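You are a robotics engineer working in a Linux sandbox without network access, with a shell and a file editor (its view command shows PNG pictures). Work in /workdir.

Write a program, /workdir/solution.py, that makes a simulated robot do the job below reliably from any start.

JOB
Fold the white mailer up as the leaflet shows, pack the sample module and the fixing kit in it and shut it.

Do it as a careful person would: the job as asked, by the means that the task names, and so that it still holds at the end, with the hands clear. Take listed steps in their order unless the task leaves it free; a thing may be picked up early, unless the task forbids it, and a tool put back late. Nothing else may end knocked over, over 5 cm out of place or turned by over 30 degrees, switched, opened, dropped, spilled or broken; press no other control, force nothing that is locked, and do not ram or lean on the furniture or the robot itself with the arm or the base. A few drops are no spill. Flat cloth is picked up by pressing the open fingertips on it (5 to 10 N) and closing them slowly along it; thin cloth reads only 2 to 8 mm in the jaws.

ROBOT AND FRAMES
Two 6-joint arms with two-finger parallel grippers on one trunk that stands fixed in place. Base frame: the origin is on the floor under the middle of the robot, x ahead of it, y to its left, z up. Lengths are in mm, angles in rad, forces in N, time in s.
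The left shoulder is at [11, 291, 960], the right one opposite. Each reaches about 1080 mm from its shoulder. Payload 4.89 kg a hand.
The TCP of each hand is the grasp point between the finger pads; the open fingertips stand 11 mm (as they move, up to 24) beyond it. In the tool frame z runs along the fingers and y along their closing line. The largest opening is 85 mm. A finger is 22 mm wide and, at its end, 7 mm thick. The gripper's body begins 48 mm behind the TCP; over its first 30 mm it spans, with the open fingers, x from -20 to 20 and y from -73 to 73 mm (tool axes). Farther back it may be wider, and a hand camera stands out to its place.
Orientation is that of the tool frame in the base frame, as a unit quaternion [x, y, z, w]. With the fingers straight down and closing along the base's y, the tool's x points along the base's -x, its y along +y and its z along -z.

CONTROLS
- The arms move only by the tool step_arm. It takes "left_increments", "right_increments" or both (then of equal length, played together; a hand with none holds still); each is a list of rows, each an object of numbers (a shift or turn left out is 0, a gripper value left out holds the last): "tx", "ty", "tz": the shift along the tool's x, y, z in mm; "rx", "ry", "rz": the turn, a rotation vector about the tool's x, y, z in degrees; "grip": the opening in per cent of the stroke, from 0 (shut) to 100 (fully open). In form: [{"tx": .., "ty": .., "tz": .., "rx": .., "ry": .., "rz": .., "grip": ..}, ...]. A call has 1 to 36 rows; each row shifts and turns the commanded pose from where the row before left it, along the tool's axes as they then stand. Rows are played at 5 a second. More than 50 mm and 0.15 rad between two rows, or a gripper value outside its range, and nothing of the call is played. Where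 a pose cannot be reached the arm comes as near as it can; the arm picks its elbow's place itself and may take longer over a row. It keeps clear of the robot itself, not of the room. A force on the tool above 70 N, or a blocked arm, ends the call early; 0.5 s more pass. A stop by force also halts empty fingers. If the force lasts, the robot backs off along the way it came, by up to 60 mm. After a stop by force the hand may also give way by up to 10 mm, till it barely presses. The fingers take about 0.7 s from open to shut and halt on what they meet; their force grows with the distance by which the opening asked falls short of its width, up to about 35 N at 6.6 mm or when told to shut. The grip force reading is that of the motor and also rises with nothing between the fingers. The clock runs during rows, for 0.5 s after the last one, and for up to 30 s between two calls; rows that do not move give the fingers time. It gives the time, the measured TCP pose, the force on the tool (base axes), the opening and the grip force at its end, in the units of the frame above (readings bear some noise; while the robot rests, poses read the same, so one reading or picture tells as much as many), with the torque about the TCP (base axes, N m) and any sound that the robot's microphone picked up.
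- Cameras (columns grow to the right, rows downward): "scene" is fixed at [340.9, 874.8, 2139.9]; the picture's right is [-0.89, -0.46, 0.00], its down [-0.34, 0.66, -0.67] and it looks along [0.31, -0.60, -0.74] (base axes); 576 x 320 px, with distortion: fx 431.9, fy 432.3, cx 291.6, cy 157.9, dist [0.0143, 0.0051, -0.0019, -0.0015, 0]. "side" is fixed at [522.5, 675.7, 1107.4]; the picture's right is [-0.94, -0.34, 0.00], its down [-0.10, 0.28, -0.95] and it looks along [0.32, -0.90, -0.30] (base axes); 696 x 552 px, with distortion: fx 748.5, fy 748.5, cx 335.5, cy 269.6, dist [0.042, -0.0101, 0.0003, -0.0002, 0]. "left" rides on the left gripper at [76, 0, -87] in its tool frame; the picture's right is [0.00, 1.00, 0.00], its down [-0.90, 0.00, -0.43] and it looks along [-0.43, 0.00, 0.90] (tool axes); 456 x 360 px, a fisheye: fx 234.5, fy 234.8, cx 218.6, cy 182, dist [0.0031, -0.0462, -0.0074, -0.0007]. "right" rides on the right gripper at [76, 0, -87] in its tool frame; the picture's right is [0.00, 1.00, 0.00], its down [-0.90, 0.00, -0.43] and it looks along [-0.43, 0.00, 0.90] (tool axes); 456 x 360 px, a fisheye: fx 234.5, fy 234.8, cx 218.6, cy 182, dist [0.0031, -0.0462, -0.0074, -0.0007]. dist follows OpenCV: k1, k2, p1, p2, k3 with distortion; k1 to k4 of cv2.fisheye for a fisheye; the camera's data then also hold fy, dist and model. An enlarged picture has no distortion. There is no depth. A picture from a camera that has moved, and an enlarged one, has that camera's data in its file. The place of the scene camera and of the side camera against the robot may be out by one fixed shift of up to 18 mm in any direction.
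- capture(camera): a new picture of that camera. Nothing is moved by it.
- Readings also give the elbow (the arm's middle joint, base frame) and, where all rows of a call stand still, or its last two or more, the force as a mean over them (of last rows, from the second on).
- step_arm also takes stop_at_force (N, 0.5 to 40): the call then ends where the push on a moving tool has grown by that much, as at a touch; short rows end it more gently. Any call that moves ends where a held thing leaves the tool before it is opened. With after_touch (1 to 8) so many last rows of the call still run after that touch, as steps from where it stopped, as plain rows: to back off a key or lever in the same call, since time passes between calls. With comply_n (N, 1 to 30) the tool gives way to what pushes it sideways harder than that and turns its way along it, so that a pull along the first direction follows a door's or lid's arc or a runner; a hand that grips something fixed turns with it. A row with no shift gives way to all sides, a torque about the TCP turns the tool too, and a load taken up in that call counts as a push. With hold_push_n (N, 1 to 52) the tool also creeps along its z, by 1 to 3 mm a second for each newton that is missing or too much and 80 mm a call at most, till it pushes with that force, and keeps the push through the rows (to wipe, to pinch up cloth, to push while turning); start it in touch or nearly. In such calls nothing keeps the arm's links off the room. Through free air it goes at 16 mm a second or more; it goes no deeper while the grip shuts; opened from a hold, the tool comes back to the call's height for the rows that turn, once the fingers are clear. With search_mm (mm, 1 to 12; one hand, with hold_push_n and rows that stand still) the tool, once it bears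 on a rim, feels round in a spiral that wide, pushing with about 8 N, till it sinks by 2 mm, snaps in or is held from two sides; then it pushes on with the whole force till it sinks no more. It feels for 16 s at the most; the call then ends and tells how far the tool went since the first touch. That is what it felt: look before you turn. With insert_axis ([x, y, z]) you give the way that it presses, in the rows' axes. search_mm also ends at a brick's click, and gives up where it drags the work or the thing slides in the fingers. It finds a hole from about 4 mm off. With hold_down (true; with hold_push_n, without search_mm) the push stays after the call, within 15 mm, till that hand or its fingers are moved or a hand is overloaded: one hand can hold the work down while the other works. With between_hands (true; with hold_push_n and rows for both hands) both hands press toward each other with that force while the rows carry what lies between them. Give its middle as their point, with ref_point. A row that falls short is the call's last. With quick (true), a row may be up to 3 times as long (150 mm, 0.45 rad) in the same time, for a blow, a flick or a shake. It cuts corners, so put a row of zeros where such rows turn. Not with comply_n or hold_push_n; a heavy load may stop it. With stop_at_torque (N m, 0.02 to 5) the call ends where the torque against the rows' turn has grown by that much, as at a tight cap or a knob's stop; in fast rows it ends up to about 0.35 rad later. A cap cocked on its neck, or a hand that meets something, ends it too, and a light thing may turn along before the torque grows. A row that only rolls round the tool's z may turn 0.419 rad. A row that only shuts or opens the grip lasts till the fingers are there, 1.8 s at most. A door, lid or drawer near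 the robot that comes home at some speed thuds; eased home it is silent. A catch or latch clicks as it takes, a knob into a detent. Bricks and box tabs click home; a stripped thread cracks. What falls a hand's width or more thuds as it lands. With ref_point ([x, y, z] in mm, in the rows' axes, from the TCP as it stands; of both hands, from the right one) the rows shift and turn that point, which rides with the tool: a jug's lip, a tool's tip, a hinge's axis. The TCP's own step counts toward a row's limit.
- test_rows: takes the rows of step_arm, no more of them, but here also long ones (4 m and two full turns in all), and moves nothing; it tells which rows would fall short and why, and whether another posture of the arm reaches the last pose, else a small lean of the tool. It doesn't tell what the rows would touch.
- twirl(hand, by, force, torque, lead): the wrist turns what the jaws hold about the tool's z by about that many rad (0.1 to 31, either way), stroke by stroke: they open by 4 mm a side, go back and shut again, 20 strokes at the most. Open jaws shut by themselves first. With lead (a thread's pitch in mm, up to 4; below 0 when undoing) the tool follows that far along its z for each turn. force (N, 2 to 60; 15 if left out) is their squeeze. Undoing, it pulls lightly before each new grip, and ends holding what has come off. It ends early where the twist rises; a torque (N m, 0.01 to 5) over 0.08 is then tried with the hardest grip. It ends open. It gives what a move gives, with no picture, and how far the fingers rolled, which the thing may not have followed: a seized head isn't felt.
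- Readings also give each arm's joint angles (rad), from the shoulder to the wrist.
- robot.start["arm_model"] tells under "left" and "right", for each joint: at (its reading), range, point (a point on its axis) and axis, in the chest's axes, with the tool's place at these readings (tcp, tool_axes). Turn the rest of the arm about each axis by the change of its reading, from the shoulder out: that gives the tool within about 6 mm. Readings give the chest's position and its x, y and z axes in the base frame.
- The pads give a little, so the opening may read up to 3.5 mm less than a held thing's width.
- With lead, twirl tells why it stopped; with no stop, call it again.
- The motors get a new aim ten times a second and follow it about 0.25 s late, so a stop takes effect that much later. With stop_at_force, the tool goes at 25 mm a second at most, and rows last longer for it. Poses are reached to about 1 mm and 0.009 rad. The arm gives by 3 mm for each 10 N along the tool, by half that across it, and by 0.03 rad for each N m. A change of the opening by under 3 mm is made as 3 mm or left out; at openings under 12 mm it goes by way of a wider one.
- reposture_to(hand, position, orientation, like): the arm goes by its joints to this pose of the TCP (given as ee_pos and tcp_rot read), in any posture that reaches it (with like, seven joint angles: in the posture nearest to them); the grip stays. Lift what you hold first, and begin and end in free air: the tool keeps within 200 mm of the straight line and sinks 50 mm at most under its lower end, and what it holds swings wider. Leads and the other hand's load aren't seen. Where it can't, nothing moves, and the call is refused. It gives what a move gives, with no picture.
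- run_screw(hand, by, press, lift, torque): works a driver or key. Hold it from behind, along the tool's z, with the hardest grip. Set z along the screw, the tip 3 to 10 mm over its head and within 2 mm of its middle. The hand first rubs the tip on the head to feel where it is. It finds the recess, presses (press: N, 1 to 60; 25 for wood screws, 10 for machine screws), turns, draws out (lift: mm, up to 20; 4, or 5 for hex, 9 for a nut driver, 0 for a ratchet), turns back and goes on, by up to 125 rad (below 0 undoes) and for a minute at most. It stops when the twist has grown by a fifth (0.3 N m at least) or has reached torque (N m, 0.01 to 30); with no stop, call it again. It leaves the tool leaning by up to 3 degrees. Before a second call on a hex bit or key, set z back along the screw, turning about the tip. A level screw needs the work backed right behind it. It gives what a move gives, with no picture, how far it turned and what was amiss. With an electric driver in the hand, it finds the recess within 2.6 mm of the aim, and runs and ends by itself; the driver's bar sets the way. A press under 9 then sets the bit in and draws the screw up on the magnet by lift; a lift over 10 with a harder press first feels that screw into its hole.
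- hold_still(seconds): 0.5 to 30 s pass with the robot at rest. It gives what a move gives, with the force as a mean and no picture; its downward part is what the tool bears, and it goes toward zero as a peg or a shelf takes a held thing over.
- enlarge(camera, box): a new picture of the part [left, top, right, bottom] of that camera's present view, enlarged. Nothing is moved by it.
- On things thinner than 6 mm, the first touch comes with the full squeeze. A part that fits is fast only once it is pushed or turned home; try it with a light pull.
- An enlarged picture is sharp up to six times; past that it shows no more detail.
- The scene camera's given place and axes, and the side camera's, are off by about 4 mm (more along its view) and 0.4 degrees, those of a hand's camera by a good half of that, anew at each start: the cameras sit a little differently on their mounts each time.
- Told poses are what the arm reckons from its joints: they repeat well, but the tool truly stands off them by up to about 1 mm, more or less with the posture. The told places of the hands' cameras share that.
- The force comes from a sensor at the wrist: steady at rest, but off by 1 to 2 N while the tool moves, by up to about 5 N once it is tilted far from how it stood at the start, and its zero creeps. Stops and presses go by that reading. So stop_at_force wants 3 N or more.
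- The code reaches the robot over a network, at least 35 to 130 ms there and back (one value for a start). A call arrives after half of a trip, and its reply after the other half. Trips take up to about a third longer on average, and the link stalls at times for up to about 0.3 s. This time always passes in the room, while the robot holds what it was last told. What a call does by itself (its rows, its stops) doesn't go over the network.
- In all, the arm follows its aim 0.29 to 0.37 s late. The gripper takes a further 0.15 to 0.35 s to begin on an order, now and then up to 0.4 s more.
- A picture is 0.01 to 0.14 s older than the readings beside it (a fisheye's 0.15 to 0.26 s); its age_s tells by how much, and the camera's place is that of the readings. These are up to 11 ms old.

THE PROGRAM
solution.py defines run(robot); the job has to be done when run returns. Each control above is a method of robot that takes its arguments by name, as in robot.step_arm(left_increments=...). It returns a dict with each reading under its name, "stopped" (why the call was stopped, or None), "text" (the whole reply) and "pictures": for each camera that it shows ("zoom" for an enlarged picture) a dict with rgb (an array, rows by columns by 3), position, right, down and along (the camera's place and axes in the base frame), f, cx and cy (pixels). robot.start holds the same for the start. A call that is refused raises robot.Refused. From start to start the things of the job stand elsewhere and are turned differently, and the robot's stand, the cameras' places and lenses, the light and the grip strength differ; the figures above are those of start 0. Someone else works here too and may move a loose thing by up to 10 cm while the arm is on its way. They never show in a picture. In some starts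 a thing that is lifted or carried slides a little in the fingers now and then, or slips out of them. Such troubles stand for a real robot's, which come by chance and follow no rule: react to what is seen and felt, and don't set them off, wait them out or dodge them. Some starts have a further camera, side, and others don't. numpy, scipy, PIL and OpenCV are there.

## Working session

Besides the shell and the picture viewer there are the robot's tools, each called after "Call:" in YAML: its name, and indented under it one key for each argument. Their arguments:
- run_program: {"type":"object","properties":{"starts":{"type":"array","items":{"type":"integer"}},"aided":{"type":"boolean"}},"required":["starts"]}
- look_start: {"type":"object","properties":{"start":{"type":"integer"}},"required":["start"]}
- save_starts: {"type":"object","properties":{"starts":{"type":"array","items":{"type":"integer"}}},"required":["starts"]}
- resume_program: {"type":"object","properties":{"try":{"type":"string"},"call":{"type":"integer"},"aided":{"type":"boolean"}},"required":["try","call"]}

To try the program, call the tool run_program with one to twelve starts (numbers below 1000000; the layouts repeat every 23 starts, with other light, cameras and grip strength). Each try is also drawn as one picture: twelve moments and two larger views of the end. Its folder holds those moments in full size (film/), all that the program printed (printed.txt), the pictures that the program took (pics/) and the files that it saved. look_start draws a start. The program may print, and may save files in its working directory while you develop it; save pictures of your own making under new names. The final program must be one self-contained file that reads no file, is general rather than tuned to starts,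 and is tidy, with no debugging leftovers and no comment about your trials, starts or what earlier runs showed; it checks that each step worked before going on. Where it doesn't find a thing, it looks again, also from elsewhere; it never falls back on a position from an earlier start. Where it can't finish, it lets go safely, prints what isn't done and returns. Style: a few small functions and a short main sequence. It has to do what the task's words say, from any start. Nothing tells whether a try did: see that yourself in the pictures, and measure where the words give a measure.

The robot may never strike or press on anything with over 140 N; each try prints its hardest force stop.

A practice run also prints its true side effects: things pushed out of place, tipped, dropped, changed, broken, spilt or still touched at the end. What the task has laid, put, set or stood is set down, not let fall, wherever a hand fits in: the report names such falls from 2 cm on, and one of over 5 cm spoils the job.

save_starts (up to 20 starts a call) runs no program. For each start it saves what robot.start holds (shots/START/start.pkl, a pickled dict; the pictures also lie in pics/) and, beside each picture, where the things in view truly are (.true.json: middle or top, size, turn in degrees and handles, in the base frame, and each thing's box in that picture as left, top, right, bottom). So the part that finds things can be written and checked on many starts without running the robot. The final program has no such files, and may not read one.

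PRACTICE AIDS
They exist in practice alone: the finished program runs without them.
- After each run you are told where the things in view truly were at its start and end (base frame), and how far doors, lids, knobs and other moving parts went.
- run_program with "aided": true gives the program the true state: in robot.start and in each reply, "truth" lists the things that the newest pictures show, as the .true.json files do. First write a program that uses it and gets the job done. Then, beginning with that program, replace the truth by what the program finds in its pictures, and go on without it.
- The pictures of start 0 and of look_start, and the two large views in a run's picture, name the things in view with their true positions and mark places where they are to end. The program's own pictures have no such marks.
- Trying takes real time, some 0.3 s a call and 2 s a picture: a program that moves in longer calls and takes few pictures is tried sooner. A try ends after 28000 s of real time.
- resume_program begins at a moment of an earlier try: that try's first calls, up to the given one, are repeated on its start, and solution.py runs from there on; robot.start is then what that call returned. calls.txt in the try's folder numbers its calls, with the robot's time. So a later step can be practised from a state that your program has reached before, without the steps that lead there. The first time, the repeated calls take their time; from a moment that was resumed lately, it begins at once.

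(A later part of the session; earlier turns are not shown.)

```bash
cd /workdir && cat src/e_fold.py && cat src/dev.py && cat src/d_push.py
```

```text
# ---------------------------------------------------------------- folding the tray

FLAT = {}


def hold_down(arms, hand, pose):
    """Presses the fingertips on the card at pose and leaves them pressing."""
    arms.move(hand, drawn_back(pose, 110), shifted(pose, 5 * UP))
    arms.play({hand: [arms.aim[hand]] * 7}, hold_push_n=20, hold_down=True, insert_axis=list(pose.axes.T @ -UP))
    if arms.force(hand)[2] < 10:
        raise Trouble("the hand found nothing to hold down")


def let_up(arms, hand, room, *by_way_of):
    pose = shifted(arms.aim[hand], 12 * UP)
    arms.move(hand, pose, drawn_back(pose, 130), *by_way_of, resting(hand, room))


def base_hold(box, hand):
    """Where a hand holds the floor of the box down, clear of the lid and of the other hand's side."""
    return box.pose((-55 * SIDE[hand], 27, 8), (-1.1 * SIDE[hand], -0.1, 1), (0, -1, 0))


def behind_wall(crease, along, angle, radius, slope):
    """The shut fingers against the outer face of a wall that is raised by angle, the hand rising at slope."""
    gap = 1.4 + 11 * abs(cos(angle - slope))
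    tip = (radius * cos(angle) + gap * sin(angle), along, 1.5 + radius * sin(angle) - gap * cos(angle))
    return crease.pose(tip, (cos(slope), 0, sin(slope)), (sin(slope), 0, -cos(slope)))


def sweep(crease, keys):
    """Poses along the arc through keys of (along, angle, radius, slope)."""
    poses = []
    for start, end in zip(keys, keys[1:]):
        count = int(max(abs(end[1] - start[1]) / 6, abs(end[2] - start[2]) / 16)) + 1
        poses += [behind_wall(crease, *key) for key in np.linspace(start, end, count + 1)[1:]]
    return poses


def scoop(arms, hand, crease, under, length):
    """Brings the fingertips from above round the end of an overhanging flap to the pose under it."""
    outside = shifted(under, crease.axes[:, 0] * (length + 25 - (under.tip - crease.origin) @ crease.axes[:, 0]))
    arms.move(hand, shifted(outside, 130 * UP), outside)
    arms.move(hand, under, step=15)


def raise_back_wall(arms, room, box):
    near = -np.sign(cos(box.yaw))
    hand = "right" if near > 0 else "left"
    crease = Frame(box.point(0, 54, 0), box.yaw + 90)
    hold_down(arms, OTHER[hand], box.pose((0, -30, 9.6), (0, -sin(38), cos(38)), (0, -1, 0)))
    keys = [(-55 * near, -3, 205, 26), (-55 * near, 45, 205, 26), (-35 * near, 75, 100, 40), (-10 * near, 126, 100, 88),
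            (-10 * near, 132, 52, 88), (-10 * near, 152, 52, 88), (-10 * near, 120, 52, 82), (-10 * near, 70, 52, 35)]
    scoop(arms, hand, crease, behind_wall(crease, *keys[0]), 229)
    arms.move(hand, *sweep(crease, keys[:2])); note(arms, "45", hand)
    arms.move(hand, *sweep(crease, keys[1:3])); note(arms, "75", hand)
    arms.move(hand, *sweep(crease, keys[2:4])); note(arms, "126", hand)
    let_up(arms, OTHER[hand], room); note(arms, "free", hand)
    arms.move(hand, *sweep(crease, keys[3:6])); note(arms, "152", hand)
    arms.move(hand, *sweep(crease, keys[5:])); note(arms, "back", hand)
    arms.move(hand, drawn_back(arms.aim[hand], 120), resting(hand, room)); note(arms, "rest", hand)


def carry(arms, room, hand, box, goal, hold, lift):
    """Takes an upright wall by its faces at hold (u, v, z) and sets the box down at goal."""
    across = 1 if cos(box.yaw) + cos(goal.yaw) < 0 else -1
    here = box.pose(hold, UP, (across, 0, 0), 70)
    above = shifted(here, 90 * UP)
    arms.move(hand, shifted(above, (max(arms.aim[hand].tip[2] - above.tip[2], 0)) * UP), above, here)
    arms.move(hand, here._replace(width=0))
    if not 1 < arms.width(hand) < 5:
        raise Trouble("the wall is not between the fingers")
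    note(arms, "gripped", hand)
    frames = [Frame(box.origin + part * (goal.origin - box.origin), box.yaw + part * wrap(goal.yaw - box.yaw))
              for part in np.linspace(0, 1, 8)]
    way = [frame.pose(hold, UP, (across, 0, 0)) for frame in frames]
    arms.move(hand, *[shifted(pose, lift * UP) for pose in way]); note(arms, "carried", hand)
    arms.move(hand, way[-1], step=12)
    arms.move(hand, way[-1]._replace(width=70))
    clear = shifted(arms.aim[hand], max(60, 290 - hold[2]) * UP)
    arms.move(hand, clear, resting(hand, room)); note(arms, "set", hand)


def raise_front_wall(arms, room, box):
    crease = Frame(box.point(0, -54, 0), box.yaw - 90)
    hold_down(arms, "left", base_hold(box, "left"))
    keys = [(55, -10, 48, 30), (55, 70, 50, 30), (55, 124, 50, 55), (45, 152, 50, 72), (45, 120, 50, 60), (45, 65, 50, 35)]
    scoop(arms, "right", crease, behind_wall(crease, *keys[0]), 65)
    arms.move("right", *sweep(crease, keys[:3])); note(arms, "124", "right")
    arms.move("right", *sweep(crease, keys[2:4])); note(arms, "176", "right")
    arms.move("right", *sweep(crease, keys[3:])); note(arms, "back", "right")
    arms.move("right", drawn_back(arms.aim["right"], 60))
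    note(arms, "rest", "right")


def slanted(room, hand):
    """Where the box has the end of this hand's side over the table's edge."""
    return Frame((room.edge + 70, WORK_Y, room.top), -90 + 25 * SIDE[hand])


def workplace(room):
    return Frame((room.edge + 115, WORK_Y, room.top), -90)


def front_hold(box, hand, width=0, lean=15):
    """Where a hand takes the front wall by its faces, away from the other hand's side."""
    along = np.array((0, -sin(lean), cos(lean)))
    return box.pose((-45 * SIDE[hand], -54, 1.5) + 14 * along, along - (0.2 * SIDE[hand], 0, 0), (-SIDE[hand], 0, 0), width)


def take_front_wall(arms, hand, box):
    here = drawn_back(front_hold(box, hand, 60), 7)
    arms.move(hand, shifted(drawn_back(here, 80), 110 * UP), drawn_back(here, 80), here)
    arms.move(hand, front_hold(box, hand))
    if not 1 < arms.width(hand) < 5:
        raise Trouble("the front wall is not between the fingers")
    note(arms, "gripped", hand)


def let_go(arms, hand, *onward):
    arms.move(hand, drawn_back(arms.aim[hand]._replace(width=44), 3))
    arms.move(hand, drawn_back(arms.aim[hand], 90), *onward)


def from_side(box, hand, tip, slope, width=0, swing=0):
    """The hand at its own side of the box, rising at slope. The first figure of tip counts outward from the middle."""
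    side = -SIDE[hand]
    wrist = (side * cos(slope) * cos(swing), cos(slope) * sin(swing), sin(slope))
    return box.pose((side * tip[0], *tip[1:]), wrist, (side * sin(swing), -cos(swing), 0), width)


def beside(box, hand):
    return from_side(box, hand, (215, -60, 170), 45)


def fold_ear(arms, hand, box, end):
    """Pushes the ear of the front (end -1) or back (end 1) wall round onto that wall, so that it springs back square."""
    track = [(75, -30, 0), (34, -30, 0), (34, -5, 0), (26, 15, 0), (12, 28, 3), (-5, 33, 6), (-22, 30, 9), (-30, 23, 10),
             (-34, 17.5, 10), (-25, 28, 10), (-5, 35, 6), (25, 37, 0), (75, 37, 0)]
    poses = [from_side(box, hand, (95 + out, end * (59 - inward), 22), 32, swing=-end * swing) for out, inward, swing in track]
    arms.move(hand, poses[0])
    arms.move(hand, *poses[1:9], step=12); note(arms, "ear", hand)
    arms.move(hand, *poses[9:], step=20); note(arms, "left", hand)


def leading_finger(box, hand, out, along, height, slope, width):
    """The hand with the inner face of its inner finger's tip at a place measured from the side wall's foot."""
    return from_side(box, hand, (98 + out + width / 2 * sin(slope), along, height - width / 2 * cos(slope)), slope, width)


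def raise_side_wall(arms, hand, box):
    """The other hand, which has the front wall, tips the box so that this one gets under its side wall."""
    holder, side = OTHER[hand], -SIDE[hand]
    tipped = Frame(box.point(-3 * side, 0, 32), box.yaw, -11 * side)
    keys = [(175, 14), (112, 14), (108, 32), (96, 58), (76, 83), (50, 99), (22, 107), (-6, 108), (40, 100), (80, 75), (105, 48), (160, 55)]
    poses = [leading_finger(box, hand, out, -15, height, 40, 0) for out, height in keys]
    arms.move(hand, shifted(poses[0], 40 * UP), poses[0])
    arms.move(holder, front_hold(tipped, holder), turn=4); note(arms, "tipped", holder)
    arms.move(hand, poses[1], step=20)
    arms.move(holder, front_hold(box, holder), turn=4); note(arms, "level", holder)
    arms.move(hand, *poses[2:8], step=14); note(arms, "up", hand)
    arms.move(hand, *poses[8:], beside(box, hand), step=30); note(arms, "off", hand)


def square_walls(arms, hand, box):
    """Holds both long walls upright with one hand: one finger outside the front wall, the other on the back ear."""
    track = [(96, 20, 190, 85), (96, 22, 69, 85), (96, 29.5, 68, 85), (96, 29.5, 62.5, 85), (88, 19, 57, 75), (80, 10, 49.5, 66)]
    poses = [box.pose((-SIDE[hand] * out, along - width / 2 * cos(7), height - width / 2 * sin(7)),
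                      (0, -sin(7), cos(7)), (-SIDE[hand], 0, 0), width) for out, along, height, width in track]
    arms.move(hand, *poses[:2])
    arms.move(hand, *poses[2:4], step=4); note(arms, "landed", hand)
    arms.move(hand, *poses[4:], step=3); note(arms, "drawn", hand)
    arms.play({hand: [arms.aim[hand]] * 7}, hold_push_n=20, hold_down=True, insert_axis=list(poses[0].axes.T @ -UP))
    note(arms, f"pressed {local(arms, hand, box)}", hand)


def roll_side_wall(arms, hand, box):
    lift = [(150, -15, 55, 40, 0), (100, -15, 55, 40, 0), (75, -15, 82, 40, 0), (50, -15, 98, 40, 24), (25, -15, 107, 40, 48)]
    over = [(5, -10, 110, 45, 48), (-18, -5, 105, 55, 48), (-36, -5, 92, 65, 48)]
    down = [(-43, -5, 72, 75, 48), (-44, -5, 55, 85, 48), (-43, -5, 36, 90, 48)]
    lift, over, down = ([leading_finger(box, hand, *key) for key in keys] for keys in (lift, over, down))
    arms.move(hand, beside(box, hand), lift[0])
    arms.move(hand, *lift[1:], step=14); note(arms, "84", hand)
    arms.move(hand, *over, step=10); note(arms, "over", hand)
    arms.move(hand, *down, step=8); note(arms, "down", hand)
    arms.move(hand, leading_finger(box, hand, -25, -5, 26, 90, 28), step=3); note(arms, "28", hand)
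    arms.move(hand, leading_finger(box, hand, -13, -5, 22, 90, 17), step=3); note(arms, "17", hand)
    arms.move(hand, from_side(box, hand, (95, -5, 22), 90)); note(arms, "pinch", hand)


def fold_sides(arms, room, found):
    box = workplace(room)
    take_front_wall(arms, "left", found)
    arms.move("left", shifted(arms.aim["left"], 6 * UP), shifted(front_hold(box, "left"), 6 * UP), front_hold(box, "left"), step=20, turn=5)
    note(arms, "moved", "left")
    for hand in ("right", "left"):
        arms.move(hand, beside(box, hand))
        fold_ear(arms, hand, box, -1)
        fold_ear(arms, hand, box, 1)
        raise_side_wall(arms, hand, box)
        if hand == "right":
            take_front_wall(arms, "right", box)
            let_go(arms, "left", shifted(beside(box, "left"), 40 * UP))
    arms.move("right", front_hold(box, "right", lean=0), turn=4); note(arms, "square", "right")
    square_walls(arms, "left", box)
    let_go(arms, "right", shifted(beside(box, "right"), 40 * UP)); note(arms, "free", "left")
    roll_side_wall(arms, "right", box)
    arms.move("left", drawn_back(arms.aim["left"], 130)); note(arms, "free", "right")
    roll_side_wall(arms, "left", box)


# ---- development only
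import types
np.set_printoptions(precision=1, suppress=True, linewidth=160)
PARTS = dict(F='front wall', B='back wall', L='lid', T='tuck flap', lo='left outer wall', lt='left wall top', li='left inner wall', ro='right outer wall', rt='right wall top', ri='right inner wall', lfe='left front ear', rfe='right front ear', lbe='left back ear', rbe='right back ear', lw='left lid wing', rw='right lid wing')
TRUTH = {}; COUNT = [0]; SHOWN = {}; QUIET = [False]
_call = Arms.call
def _keep(self, reply):
    for t in reply.get('truth') or []: TRUTH[t['name'].replace('white mailer ', '')] = dict(t, clock=self.reading['clock'])
def _logged(self, control, **kw):
    COUNT[0] += 1
    reply = _call(self, control, **kw); _keep(self, reply)
    extra = [e for e in reply['text'].split('chest axes')[-1].split('\n')[1:] if e and not e.startswith('stops so far') and 'as was asked' not in e] if 'chest axes' in reply['text'] else []
    if extra: print(f'   #{COUNT[0]} note:', ' | '.join(extra)[:200])
    return reply
Arms.call = _logged
def note(arms, tag, hand=None):
    if QUIET[0]: return
    out = []
    for k, n in PARTS.items():
        t = TRUTH.get(n)
        if t and abs(t['now'] - SHOWN.get(k, 0)) >= 1.5: SHOWN[k] = t['now']; out.append(f"{k}={t['now']:.0f}")
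    m = TRUTH.get('white mailer')
    if m:
        s = '(%d,%d,%d;%d,%d)' % (*m['centre'], m['yaw'], m['tilt'])
        if s != SHOWN.get('box'): SHOWN['box'] = s; out.append(s)
    stale = [k for k, n in PARTS.items() if n in TRUTH and TRUTH[n]['clock'] != arms.reading['clock'] and abs(TRUTH[n]['now']) > 3]
    f = '' if hand is None else 'F=%d,%d,%d w=%.1f' % (*np.round(arms.force(hand)), arms.width(hand))
    print(f"#{COUNT[0]} {tag} {f}", *out, ('?' + ','.join(stale)) if stale else '')
def true_box(arms, room=None, shape=None):
    for cam in ('scene', 'side', 'left', 'right'):
        try: arms.call('capture', camera=cam)
        except arms.robot.Refused: continue
        if TRUTH.get('white mailer', {}).get('clock') == arms.reading['clock']: break
    m = TRUTH['white mailer']
    return Frame((*m['centre'][:2], 740), m['yaw'])
def _project(pic, P):
    d = np.asarray(P, float) - pic['position']; x, y, z = d @ pic['right'], d @ pic['down'], d @ pic['along']
    k = pic.get('dist')
    if pic.get('model') == 'fisheye':
        r = np.hypot(x, y) + 1e-9; t = np.arctan2(r, z); s = t * (1 + k[0]*t**2 + k[1]*t**4 + k[2]*t**6 + k[3]*t**8) / r
    else: s = 1 / z
    return np.array([pic['f'] * x * s + pic['cx'], pic['f'] * y * s + pic['cy']])
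SNAPS = []
def snap(arms, tag, point, radius=80, cams=('left', 'right')):
    for cam in cams:
        try: pic = arms.call('capture', camera=cam)['pictures'][cam]
        except arms.robot.Refused: continue
        c = _project(pic, point); r = pic['f'] * radius / np.linalg.norm(point - pic['position']); h, w = pic['rgb'].shape[:2]
        r = min(r, 150); c = np.clip(c, r, [w - r, h - r])
        z = arms.call('enlarge', camera=cam, box=[int(c[0] - r), int(c[1] - r), int(c[0] + r), int(c[1] + r)])['pictures']['zoom']
        im = cv2.resize(np.ascontiguousarray(z['rgb'][..., ::-1]), (400, 400), interpolation=cv2.INTER_AREA)
        cv2.putText(im, f'{tag} {cam}', (4, 16), 0, .55, (0, 255, 255), 1); SNAPS.append(im)
    n = len(cams) if len(cams) > 2 else 4
    rows = [np.hstack((SNAPS[i:i + n] + [SNAPS[0] * 0] * n)[:n]) for i in range(0, len(SNAPS), n)]
    cv2.imwrite('snaps.png', np.vstack(rows))
def local(arms, hand, box): return np.round(box.axes.T @ (arms.pose(hand).tip - box.origin), 1)


# ---------------------------------------------------------------- sliding the flat blank

SHOULDERS = {"left": 60 + 420j, "right": 60 - 420j}
REACH = 885
WORK_Y = -100
BLANK_WEIGHT_AT, BLANK_SPREAD = 55j, 145
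# Inner corners of the outline, as u + v * 1j: where a fingertip sits in each, and the way that it opens.
NOOKS = [(155 + 66j, 45), (155 - 66j, -45), (128 + 122j, 5), (95 + 229j, 35)]
NOOKS += [(-place.conjugate(), 180 - way) for place, way in NOOKS]
EXTREMES = np.array([235 + 50j, 235 - 50j, 143 - 110j, 143 + 197j, 75 + 282j])
EXTREMES = np.r_[EXTREMES, -EXTREMES.conj()]


def spun(degrees):
    return np.exp(1j * np.radians(degrees))


def pushes(place, heading, edge):
    """What pushing in each nook would do to blanks at these places and headings (complex numbers).

    The axes of the results are: blank, nook, direction of the push, length of the push.
    """
    place, heading = (np.reshape(value, (-1, 1, 1, 1)) for value in (place, heading))
    nook = np.array([nook for nook, _ in NOOKS])[:, None, None]
    force = -spun(np.array([way for _, way in NOOKS])[:, None, None] + np.linspace(-50, 50, 9)[:, None])
    arm = nook - BLANK_WEIGHT_AT
    rate = (arm.conj() * force).imag / BLANK_SPREAD**2 + 1e-9
    turn = np.exp(1j * rate * np.arange(0, 330, 15) / abs(force + 1j * rate * arm))
    weight = place + heading * (BLANK_WEIGHT_AT + force * (turn - 1) / (1j * rate))
    heading = heading * turn
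    place = weight - heading * BLANK_WEIGHT_AT
    finger = place + heading * nook
    depth = np.max([np.where(point.imag < -150, point.real, 0) for point in (place + heading * e for e in EXTREMES)], 0)
    safe = (weight.real > np.minimum(edge + 50, weight.real[..., :1] - 1)) & (depth <= np.maximum(edge + 300, depth[..., :1] + 3))
    safe &= finger.real > edge + 25
    allowed = [np.logical_and.accumulate(safe & (abs(finger - SHOULDERS[hand]) < REACH), -1) for hand in HANDS]
    return place, heading, finger, allowed


def lid_misfit(place, heading, edge, spare):
    """By how many mm the blank misses lying with a corner of its lid over the table's edge, with some to spare."""
    side = np.sign(heading.real)
    corner = (place + heading * (-side * 41 + 255j)).real
    weight = (place + heading * BLANK_WEIGHT_AT).real
    slant = np.degrees(np.arctan2(heading.imag, abs(heading.real)))
    misses = (corner - edge + 12, edge + 35 - weight, 3 * (abs(slant - 25) - 20), (abs(place.imag - WORK_Y) - 90) / 2)
    return sum(np.maximum(miss + spare, 0) for miss in misses)


def plan_push(box, edge):
    """The hand, the nook and the fingertip's way for the first of up to two pushes that bring the blank there."""
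    place, heading, finger, allowed = pushes(complex(*box.origin[:2]), spun(box.yaw), edge)
    options = np.argwhere((allowed[0] | allowed[1])[0, ..., 1:]) + (0, 0, 1)
    if not len(options):
        raise Trouble("the blank is out of reach")
    costs = []
    for nook, way, length in options:
        first = place[0, nook, way, length], heading[0, nook, way, length]
        places, headings, _, further = pushes(*first, edge)
        second = np.where(further[0] | further[1], lid_misfit(places, headings, edge, 25), 1e3) + 0.6 * np.arange(places.shape[-1])
        costs.append(0.5 * length + min(lid_misfit(*first, edge, 25), second.min() + 20))
    nook, way, length = options[np.argmin(costs)]
    track = finger[0, nook, way, :length + 1]
    hand = min(HANDS, key=lambda hand: abs(track - SHOULDERS[hand]).max())
    start = track[0] + 16 * spun(box.yaw + NOOKS[nook][1])
    return hand, np.r_[start, track], (place[0, nook, way, length], np.angle(heading[0, nook, way, length], deg=True))


def push_along(arms, room, hand, track):
    """Draws the shut fingertips along the mat. They bear on it lightly, else they would climb onto the card."""
    start = upright((track[0].real, track[0].imag, room.top))
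    arms.move(hand, shifted(start, 120 * UP), shifted(start, 8 * UP))
    unloaded = arms.force(hand)[2]
    arms.move(hand, shifted(start, -8 * UP), step=2, stop_at_force=4)
    mat = arms.aim[hand].tip[2]
    height = mat - 2
    arms.move(hand, shifted(arms.aim[hand], -2 * UP))
    for first in range(1, len(track), 4):
        way = [upright((point.real, point.imag, height)) for point in track[first:first + 4]]
        if arms.move(hand, *way, step=8, stop_at_force=20) or arms.pose(hand).tip[2] > mat + 2:
            break
        height += np.clip((arms.force(hand)[2] - unloaded - 6) / 3, -1, 1)
    note(arms, f"pushed z={arms.pose(hand).tip[2] - mat:.1f} {hand} {first}/{len(track)}", hand)
    arms.move(hand, shifted(arms.aim[hand], 10 * UP), step=5)
    arms.move(hand, shifted(arms.aim[hand], 140 * UP), resting(hand, room))


def slide_to_edge(arms, room):
    """Pushes the blank by its inner corners till a corner of its lid lies over the table's edge."""
    for _ in range(6):
        box = find_box(arms, room, FLAT)
        if lid_misfit(complex(*box.origin[:2]), spun(box.yaw), room.edge, 0) == 0:
            return box
        hand, track, plan = plan_push(box, room.edge)
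        note(arms, f"plan {plan[0]:.0f} {plan[1]:.0f}")
        push_along(arms, room, hand, track)
    raise Trouble("the blank could not be slid to the table's edge")
```

Call:
resume_program:
  try: "022_start24"
  call: 85
  aided: true

```text
start 24: the program ran to its end; ended at 333 s after 61 calls; force stops 0; side effects: none; picture: runs/030_start24/film.png
truly, at the start (base frame, mm): white mailer middle [764.0, -138.0, 741.0], turned -90.0 degrees; sample module middle [703.0, 186.0, 752.0], turned 27.0 degrees; white mailer inside top [768.0, -138.0, 743.0], turned -90.0 degrees; fixing kit middle [701.0, -578.0, 749.0], turned -1.0 degrees; white mailer right inner wall middle [763.0, -340.0, 741.0], turned to 0.0 degrees (shut 90.0, open 0.0); white mailer left front ear middle [679.0, -19.0, 741.0], turned to -0.0 degrees (shut 90.0, open 0.0); white mailer right wall top middle [763.0, -305.0, 741.0], turned to 0.0 degrees (shut 90.0, open 0.0); white mailer right front ear middle [678.0, -257.0, 741.0], turned to -0.0 degrees (shut 90.0, open 0.0); white mailer left inner wall middle [765.0, 64.0, 741.0], turned to 0.0 degrees (shut 90.0, open 0.0); white mailer left wall top middle [765.0, 29.0, 741.0], turned to 0.0 degrees (shut 90.0, open 0.0); white mailer right outer wall middle [763.0, -269.0, 741.0], turned to -0.0 degrees (shut 90.0, open 0.0); white mailer left outer wall middle [764.0, -7.0, 741.0], turned to -0.0 degrees (shut 90.0, open 0.0)
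truly, at the end (base frame, mm): white mailer middle [775.0, -1.0, 741.0], turned -109.0 degrees; sample module middle [704.0, 253.0, 752.0], turned 23.0 degrees; white mailer inside top [779.0, -3.0, 743.0], turned -109.0 degrees; fixing kit middle [701.0, -578.0, 749.0], turned -1.0 degrees; white mailer left front ear middle [757.0, 107.0, 781.0], turned to 85.6 degrees (shut 90.0, open 0.0); white mailer front wall middle [707.0, 22.0, 768.0], turned to 56.1 degrees (shut 90.0, open 0.0); white mailer left inner wall middle [834.0, 172.0, 801.0], turned to 0.5 degrees (shut 90.0, open 0.0); white mailer right inner wall middle [722.0, -158.0, 819.0], turned to 7.9 degrees (shut 90.0, open 0.0); white mailer left wall top middle [824.0, 145.0, 781.0], turned to 0.4 degrees (shut 90.0, open 0.0); white mailer left outer wall middle [815.0, 117.0, 760.0], turned to 34.8 degrees (shut 90.0, open 0.0); white mailer left lid wing middle [888.0, 78.0, 856.0], turned to 0.1 degrees (shut 90.0, open 0.0); white mailer right wall top middle [727.0, -142.0, 788.0], turned to 10.5 degrees (shut 90.0, open 0.0); white mailer right front ear middle [695.0, -76.0, 781.0], turned to 86.3 degrees (shut 90.0, open 0.0); white mailer left back ear middle [843.0, 79.0, 778.0], turned to 82.8 degrees (shut 90.0, open 0.0); white mailer tuck flap middle [869.0, -33.0, 935.0], turned to 0.2 degrees (shut 90.0, open 0.0)
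truly, parts that move: white mailer right inner wall turns from 90 (shut) to 0 (open) degrees: 0 at the start, 0 to 11 on the way, 7.9 at the end; white mailer left front ear turns from 90 (shut) to 0 (open) degrees: -0 at the start, -2.5 to 168.2 on the way, 85.6 at the end; white mailer right wall top turns from 90 (shut) to 0 (open) degrees: 0 at the start, 0 to 14.9 on the way, 10.5 at the end; white mailer right front ear turns from 90 (shut) to 0 (open) degrees: -0 at the start, -2.5 to 169 on the way, 86.3 at the end; white mailer left inner wall turns from 90 (shut) to 0 (open) degrees: 0 at the start, 0 to 6.1 on the way, 0.5 at the end; white mailer left wall top turns from 90 (shut) to 0 (open) degrees: 0 at the start, 0 to 6.8 on the way, 0.4 at the end; white mailer right outer wall turns from 90 (shut) to 0 (open) degrees: -0 at the start, -0 to 90 on the way, 61.5 at the end; white mailer left outer wall turns from 90 (shut) to 0 (open) degrees: -0 at the start, -0 to 90.4 on the way, 34.8 at the end
#1 look  L=3 lfe=-2 rfe=-2 rbe=-7 (698,-117,741;-113,0) 
#3 gripped F=0,-1,1 w=2.7 F=75 B=78 lbe=-8 (698,-117,742;-113,0) 
#4 moved F=-1,-1,1 w=2.7 (720,-100,742;-90,0) 
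#7 ear F=2,-4,-2 w=0.0 B=75 rfe=169 (720,-101,742;-90,0) 
#8 left F=2,-1,-2 w=0.0 rfe=86 (720,-100,742;-90,0) 
#10 ear F=0,-2,-2 w=0.0 B=68 rbe=162 (721,-100,742;-89,0) ?lbe
#11 left F=1,-1,-2 w=0.0 rbe=82 (720,-100,742;-90,0) 
#13 tipped F=0,-1,0 w=2.7 F=73 lo=3 lt=4 li=4 (721,-97,772;-90,11) 
#15 level F=-1,1,2 w=2.7 F=75 lo=1 lt=1 li=1 ro=12 rt=7 ri=6 (721,-100,742;-90,0) 
#16 up F=2,-3,-1 w=0.0 ro=90 rfe=90 rbe=90 (720,-100,742;-90,0) 
#17 off F=1,-2,-1 w=0.0 rt=1 ri=1 rfe=86 rbe=82 ?ro
#19 gripped F=0,0,0 w=2.7 ro=41 
#24 ear F=2,-1,2 w=0.0 B=70 lfe=168 
#25 left F=0,-3,2 w=0.0 lfe=86 
#27 ear F=-1,-1,2 w=0.0 lbe=164 (721,-101,742;-91,0) 
#28 left F=0,-3,2 w=0.0 lbe=83 (720,-100,742;-90,0) 
#30 tipped F=0,0,-1 w=2.7 F=68 (719,-102,767;-90,13) 
#32 level F=1,0,1 w=2.7 F=75 lo=12 lt=7 li=6 (720,-101,742;-90,0) 
#33 up F=0,-1,2 w=0.0 lo=90 lfe=90 lbe=90 (720,-100,742;-90,0) 
#34 off F=0,-2,1 w=0.0 lt=1 li=1 lfe=86 lbe=83 ?lo
#35 square F=1,-1,1 w=2.7 F=90 ?lo,lbe
#37 landed F=-1,0,3 w=85.1 B=72 lo=41 (721,-100,742;-90,0) 
#38 drawn F=-1,0,4 w=66.1 B=93 ro=40 lbe=103 rbe=88 (722,-102,742;-91,0) 
#39 pressed [-79.9 -22.8  27.9] F=-1,0,5 w=67.3 (722,-101,742;-91,0) 
#41 free F=-4,0,7 w=67.3 F=83 lbe=99 (727,-101,741;-91,0) ?ro
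#43 84 F=2,-2,-2 w=47.9 F=74 B=81 lo=39 ro=65 lbe=83 rbe=83 rw=2 (735,-81,748;-95,4) 
#44 over F=1,-1,0 w=47.9 (753,-12,742;-96,0) 
#45 down F=1,0,1 w=47.9 B=79 ro=75 rt=15 ri=11 rbe=85 (754,-9,741;-97,0) 
#46 28 F=1,0,0 w=27.7 ro=72 rt=13 
#47 17 F=0,0,0 w=16.7 ro=69 ri=9 rbe=84 
#48 pinch F=0,0,0 w=0.0 ro=67 
#49 free F=0,0,0 w=0.0 (754,-7,742;-97,0) ?lo
#51 84 F=0,-2,2 w=48.3 B=76 lo=33 ro=60 (777,-2,741;-105,0) 
#52 over F=0,-1,0 w=48.3 (777,-2,742;-105,0) 
#53 down F=1,-1,1 w=47.9 F=50 ro=67 (785,-17,741;-104,0) 
#54 28 F=0,-1,1 w=27.7 F=40 (783,-15,741;-105,0) 
#55 17 F=0,-1,2 w=16.3 F=37 rt=12 (783,-14,742;-105,0) 
#56 pinch F=1,0,1 w=0.0 ro=66 (782,-13,742;-105,0) 
#58 off F=0,0,0 w=0.0 F=56 ro=62 (778,-5,742;-106,0) ?lo
#60 off F=0,0,-1 w=0.0 lo=35 (775,-1,741;-109,0) ?B,ro,rbe
#61 look  ?B,ro,rbe
```

```bash
cd /workdir; ls runs exp; cat model.py
```

```text
exp:
e1.py
e10.py
e11.py
e12.py
e2.py
e3.py
e4.py
e5.py
e6.py
e7.py
e8.py
e9.py

runs:
003_start15
004_start1
005_start1
006_start1
006_start24
008_start1
008_start24
008_start47
009_start1
009_start24
010_start1
010_start24
010_start47
011_start1
011_start24
011_start47
012_start24
013_start24
013_start47
013_start70
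014_start24
015_start24
016_start24
016_start47
016_start70
017_start24
018_start24
019_start24
020_start24
021_start24
022_start24
023_start24
024_start24
025_start24
026_start24
027_start24
028_start24
029_start24
030_start24
"""Offline geometry: arm kinematics, gripper shapes, blank panels, distances and drawings."""
import numpy as np, pickle, cv2
from scipy.spatial.transform import Rotation as Rot
AM = pickle.load(open('/workdir/shots/0/start.pkl', 'rb'))['arm_model']
CH = np.array([0, 0, 960.]); J = [0, 1, 3, 4, 5, 6]
def rv(w):
    t = np.linalg.norm(w)
    if t < 1e-12: return np.eye(3)
    k = w / t; K = np.array([[0, -k[2], k[1]], [k[2], 0, -k[0]], [-k[1], k[0], 0]])
    return np.eye(3) + np.sin(t) * K + (1 - np.cos(t)) * K @ K
def fk(h, q):
    m = AM[h]; R = np.eye(3); t = np.zeros(3); pts = []; axs = []
    for j, a in zip(J, q):
        p = np.array(m['point'][j]); ax = np.array(m['axis'][j])
        pts.append(R @ p + t + CH); axs.append(R @ ax)
        Q = rv(ax * (a - m['at'][j])); t = t + R @ (p - Q @ p); R = R @ Q
    return R @ np.array(m['tcp']) + t + CH, R @ np.array(m['tool_axes']).T, np.array(pts), np.array(axs)
Q0 = {h: np.array(AM[h]['at'])[J] for h in AM}
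LIM = {h: np.array(AM[h]['range'])[J] for h in AM}
def ik(h, p, R, q=None, it=60):
    q = (Q0[h] if q is None else q).copy()
    for _ in range(it):
        p1, R1, P, A = fk(h, q)
        e = np.r_[(p - p1) / 300, Rot.from_matrix(R @ R1.T).as_rotvec()]
        if np.linalg.norm(e) < 2e-4: break
        Jm = np.vstack([np.cross(A, p1 - P).T / 300, A.T])
        d = Jm.T @ np.linalg.solve(Jm @ Jm.T + 1e-4 * np.eye(6), e)
        q = np.clip(q + d * min(1, .3 / np.abs(d).max()), LIM[h][:, 0], LIM[h][:, 1])
    return q, np.linalg.norm(e) * 300
def margin(h, q):
    """smallest distance (deg) to a joint limit or a singular posture, and its name"""
    m = {f'j{i+1}': min(q[i] - LIM[h][i, 0], LIM[h][i, 1] - q[i]) for i in range(6)}
    m['wrist'] = min(abs(q[4]), np.pi - abs(q[4]))
    k = min(m, key=m.get); return np.degrees(m[k]), k
def tipz(w): return -77.5 + np.sqrt(57.5**2 - (w / 2 - 5.7)**2) + 44.5
def bar(a, b, hx, r):
    a = np.array([0, *a]); b = np.array([0, *b]); L = np.linalg.norm(b - a); z = (b - a) / L
    return (a + b) / 2, np.column_stack([[1, 0, 0], np.cross(z, [1, 0, 0]), z]), np.array([hx, r, L / 2 + r * .7])
def aab(x, y, z):
    lo = np.array([x[0], y[0], z[0]], float); hi = np.array([x[1], y[1], z[1]], float)
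    return (lo + hi) / 2, np.eye(3), abs(hi - lo) / 2
def gripper(w):
    T = tipz(w); S = {}
    ang = .8 * (1 - w / 85)
    drv = (30.6 + 31.5 * np.cos(ang) + 4.1 * np.sin(ang), -83.5 + 31.5 * np.sin(ang) - 4.1 * np.cos(ang))
    for s, n in ((1, '+'), (-1, '-')):
        S['pad' + n] = aab((-11, 11), (s * w / 2, s * (w / 2 + 7)), (T - 37.5, T))
        S['finger' + n] = aab((-7.5, 7.5), (s * (w / 2 + 7), s * (w / 2 + 13.5)), (T - 44, T - 6))
        fo = (s * (w / 2 + 25.5), T - 51); sp = (s * (w / 2 + 7.5), T - 44.5)
        S['heel' + n] = bar(sp, fo, 13.5, 6)
        S['coupler' + n] = bar(fo, (s * drv[0], drv[1]), 13.5, 6)
        S['link' + n] = bar(sp, (s * 13.2, -77.5), 19.5, 6)
        S['driver' + n] = bar((s * 30.6, -83.5), (s * drv[0], drv[1]), 8, 7)
    S['palm'] = aab((-15, 15), (-22, 22), (-70, -50)); S['palm2'] = aab((-18, 18), (-42, 42), (-100, -70))
    S['camera'] = aab((62, 106), (-14, 14), (-125, -82)); S['bracket'] = aab((35, 70), (-6, 6), (-128, -108))
    S['block'] = aab((-55, -32), (-15, 15), (-127, -84))
    return S
def _boxpts(hs, step=6):
    g = [np.linspace(-h, h, max(2, int(2 * h / step) + 1)) for h in hs]
    P = np.stack(np.meshgrid(*g, indexing='ij'), -1).reshape(-1, 3)
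    return P[(np.abs(np.abs(P) - hs) < 1e-6).any(1)]
class Box:
    def __init__(s, n, c, R, h): s.n, s.c, s.R, s.h = n, c, R, h; s.rad = np.linalg.norm(h)
    def pts(s): return s.c + _boxpts(s.h) @ s.R.T
    def sdf(s, P):
        d = np.abs((P - s.c) @ s.R) - s.h
        return np.linalg.norm(np.maximum(d, 0), axis=1) + np.minimum(d.max(1), 0)
    def faces(s):
        F = []
        for i in range(3):
            j, k = (i + 1) % 3, (i + 2) % 3
            for sg in (1, -1):
                F.append(np.array([s.c + s.R[:, i] * sg * s.h[i] + s.R[:, j] * a * s.h[j] + s.R[:, k] * b * s.h[k] for a, b in ((1, 1), (1, -1), (-1, -1), (-1, 1))]))
        return F
class Cyl:
    def __init__(s, n, a, b, r):
        s.n, s.r = n, r; s.c = (a + b) / 2; s.L = np.linalg.norm(b - a) / 2; z = (b - a) / (2 * s.L); s.rad = np.hypot(s.L, r)
        x = np.cross(z, [.3, .5, .81]); x /= np.linalg.norm(x); s.R = np.column_stack([x, np.cross(z, x), z])
    def pts(s):
        t = np.linspace(0, 2 * np.pi, 20, endpoint=False); z = np.linspace(-s.L, s.L, int(s.L / 7) + 2)
        P = [[s.r * np.cos(a), s.r * np.sin(a), b] for a in t for b in z] + [[0, 0, s.L], [0, 0, -s.L]]
        return s.c + np.array(P) @ s.R.T
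    def sdf(s, P):
        L = (P - s.c) @ s.R; d = np.column_stack([np.hypot(L[:, 0], L[:, 1]) - s.r, np.abs(L[:, 2]) - s.L])
        return np.linalg.norm(np.maximum(d, 0), axis=1) + np.minimum(d.max(1), 0)
    def faces(s):
        t = np.linspace(0, 2 * np.pi, 13); ring = lambda z: s.c + np.column_stack([s.r * np.cos(t), s.r * np.sin(t), z + 0 * t]) @ s.R.T
        zs = np.linspace(-s.L, s.L, int(s.L / 40) + 2); F = [ring(s.L), ring(-s.L)]
        for z0, z1 in zip(zs, zs[1:]):
            a, b = ring(z0), ring(z1); F += [np.array([a[i], a[i + 1], b[i + 1], b[i]]) for i in range(12)]
        return F
class Panel:
    def __init__(s, n, o, R, poly):
        s.n, s.o, s.R, s.poly = n, o, R, np.array(poly, float)
        a, b = s.poly, np.roll(s.poly, -1, 0)
        if np.sum(a[:, 0] * b[:, 1] - a[:, 1] * b[:, 0]) < 0: s.poly = s.poly[::-1]
        m = s.poly.mean(0); s.c = o + R[:, :2] @ m; s.rad = np.linalg.norm(s.poly - m, axis=1).max() + 2
    def d2(s, Q):
        a = s.poly; e = np.roll(a, -1, 0) - a; w = Q[:, None] - a
        t = np.clip((w * e).sum(2) / (e * e).sum(1), 0, 1)
        d = np.linalg.norm(w - t[..., None] * e, axis=2).min(1)
        return np.where((e[:, 0] * w[..., 1] - e[:, 1] * w[..., 0] >= 0).all(1), -d, d)
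    def sdf(s, P):
        L = (P - s.o) @ s.R; d = np.column_stack([s.d2(L[:, :2]), np.abs(L[:, 2]) - 1.4])
        return np.linalg.norm(np.maximum(d, 0), axis=1) + np.minimum(d.max(1), 0)
    def pts(s):
        E = np.vstack([np.linspace(a, b, int(np.linalg.norm(b - a) / 3) + 2) for a, b in zip(s.poly, np.roll(s.poly, -1, 0))])
        return np.vstack([s.o + E @ s.R[:, :2].T + k * s.R[:, 2] for k in (-1.4, 1.4)])
    def faces(s):
        m = s.poly.mean(0); return [s.o + np.array([m, a, b]) @ s.R[:, :2].T for a, b in zip(s.poly, np.roll(s.poly, -1, 0))]
def hand(h, p, R, w, q=None):
    B = [Box(n, p + R @ c, R @ Q, hs) for n, (c, Q, hs) in gripper(w).items()]
    z = R[:, 2]; B += [Cyl('body', p - 100 * z, p - 195 * z, 38)]
    if q is not None:
        _, _, P, A = fk(h, q); wc = p - 242 * z
        a5 = (wc - P[4]) / np.linalg.norm(wc - P[4]); a4 = (P[4] - P[3]) / np.linalg.norm(P[4] - P[3])
        B += [Cyl('wrist3', p - 190 * z, p - 298 * z, 41), Cyl('wrist2', wc, P[4] - 58 * a5, 41), Cyl('wrist1', P[4], P[3] - 58 * a4, 41),
              Cyl('forearm', P[2], P[3], 44), Cyl('upper', P[1], P[2] + 131 * a4, 56), Cyl('elbow', P[2] - 50 * a4, P[2] + 190 * a4, 60)]
    return B
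EAR = [(95, 56), (139.5, 56), (143.5, 60.5), (143.5, 100), (119, 114), (95, 116)]
WING = [(87, 121.5), (96, 122.5), (105, 126), (116, 133), (126, 143), (135, 154), (142.7, 166), (142.7, 197.5), (87, 217)]
def _defs():
    rect = lambda a, b, c, d: [(a, c), (b, c), (b, d), (a, d)]
    D = {'base': (None, None, None, rect(-98, 98, -54, 54)),
         'F': ('base', (0, -54), (-1, 0), rect(-95, 95, -118.5, -54)), 'B': ('base', (0, 54), (1, 0), rect(-95, 95, 54, 119.1)),
         'L': ('B', (0, 119.1), (1, 0), rect(-87.5, 87.5, 119.1, 223.7)),
         'T': ('L', (0, 223.7), (1, 0), [(-82.5, 223.7), (82.5, 223.7), (82.5, 262), (76, 276), (62, 282.5), (-62, 282.5), (-76, 276), (-82.5, 262)])}
    for s, n in ((1, 'r'), (-1, 'l')):
        m = lambda P, t=1: [(s * a, t * b) for a, b in P]
        D[n + 'o'] = ('base', (s * 98.2, 0), (0, -s), m(rect(98.2, 163.3, -55, 55)))
        D[n + 't'] = (n + 'o', (s * 163.3, 0), (0, -s), m(rect(163.3, 170.1, -51, 51)))
        D[n + 'i'] = (n + 't', (s * 170.1, 0), (0, -s), m([(170.1, -51), (232.3, -48.3), (235.3, -38), (235.3, 38), (232.3, 48.3), (170.1, 51)]))
        D[n + 'fe'] = ('F', (s * 94.9, 0), (0, -s), m(EAR, -1)); D[n + 'be'] = ('B', (s * 94.9, 0), (0, -s), m(EAR))
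        D[n + 'w'] = ('L', (s * 87, 0), (0, -s), m(WING))
    return D
DEFS = _defs()
def blank(C, yaw, ang):
    y = np.radians(yaw); T = {'base': (np.array([C[0], C[1], 741.5]), rv(np.array([0, 0, y])))}; out = []
    for n, (par, pt, ax, poly) in DEFS.items():
        if par:
            o, R = T[par]; p = np.array([*pt, 0.]); Q = rv(np.array([*ax, 0.]) * np.radians(ang.get(n, 0)))
            T[n] = (o + R @ (p - Q @ p), R @ Q)
        out.append(Panel(n, *T[n], poly))
    return out
def dist(A, B, skip=(), cap=40):
    best = (cap, '', '')
    for a in A:
        for b in B:
            if np.linalg.norm(a.c - b.c) - a.rad - b.rad > best[0] or any(a.n.startswith(x) and (y == '*' or b.n == y) for x, y in skip): continue
            for o in (a, b):
                if not hasattr(o, 'P'): o.P = o.pts()
            d = min(b.sdf(a.P).min(), a.sdf(b.P).min())
            if d < best[0]: best = (round(float(d), 1), a.n, b.n)
    return best
def floor(A, skip=('pad',), edge=560):
    best = (99, '')
    for a in A:
        if a.n.startswith(skip): continue
        P = a.P if hasattr(a, 'P') else a.pts(); P = P[P[:, 0] > edge]
        if len(P) and P[:, 2].min() - 740 < best[0]: best = (round(float(P[:, 2].min() - 740), 1), a.n)
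    return best
def draw(groups, C, az, el, span=300, size=420, label=''):
    a, e = np.radians([az, el]); f = -np.array([np.cos(a) * np.cos(e), np.sin(a) * np.cos(e), np.sin(e)])
    r = np.array([-np.sin(a), np.cos(a), 0]); d = np.cross(f, r); im = np.full((size, size, 3), (70, 100, 30), np.uint8); F = []
    for G, col in groups:
        for o in G: F += [(f @ P.mean(0), P, col, o) for P in o.faces()]
    for _, P, col, o in sorted(F, key=lambda x: -x[0]):
        n = np.cross(P[1] - P[0], P[2] - P[0]); n /= np.linalg.norm(n) + 1e-9; k = .55 + .45 * abs(n @ (f * .8 + r * .45 + d * .4))
        Q = (np.column_stack([(P - C) @ r, (P - C) @ d]) * size / span + size / 2).round().astype(np.int32)
        cv2.fillConvexPoly(im, Q, [min(255, int(c * k)) for c in col])
        if isinstance(o, Panel): cv2.line(im, tuple(map(int, Q[1])), tuple(map(int, Q[2])), (0, 0, 0), 1)
    cv2.putText(im, label, (4, 14), 0, .45, (0, 255, 255), 1)
    return im
```

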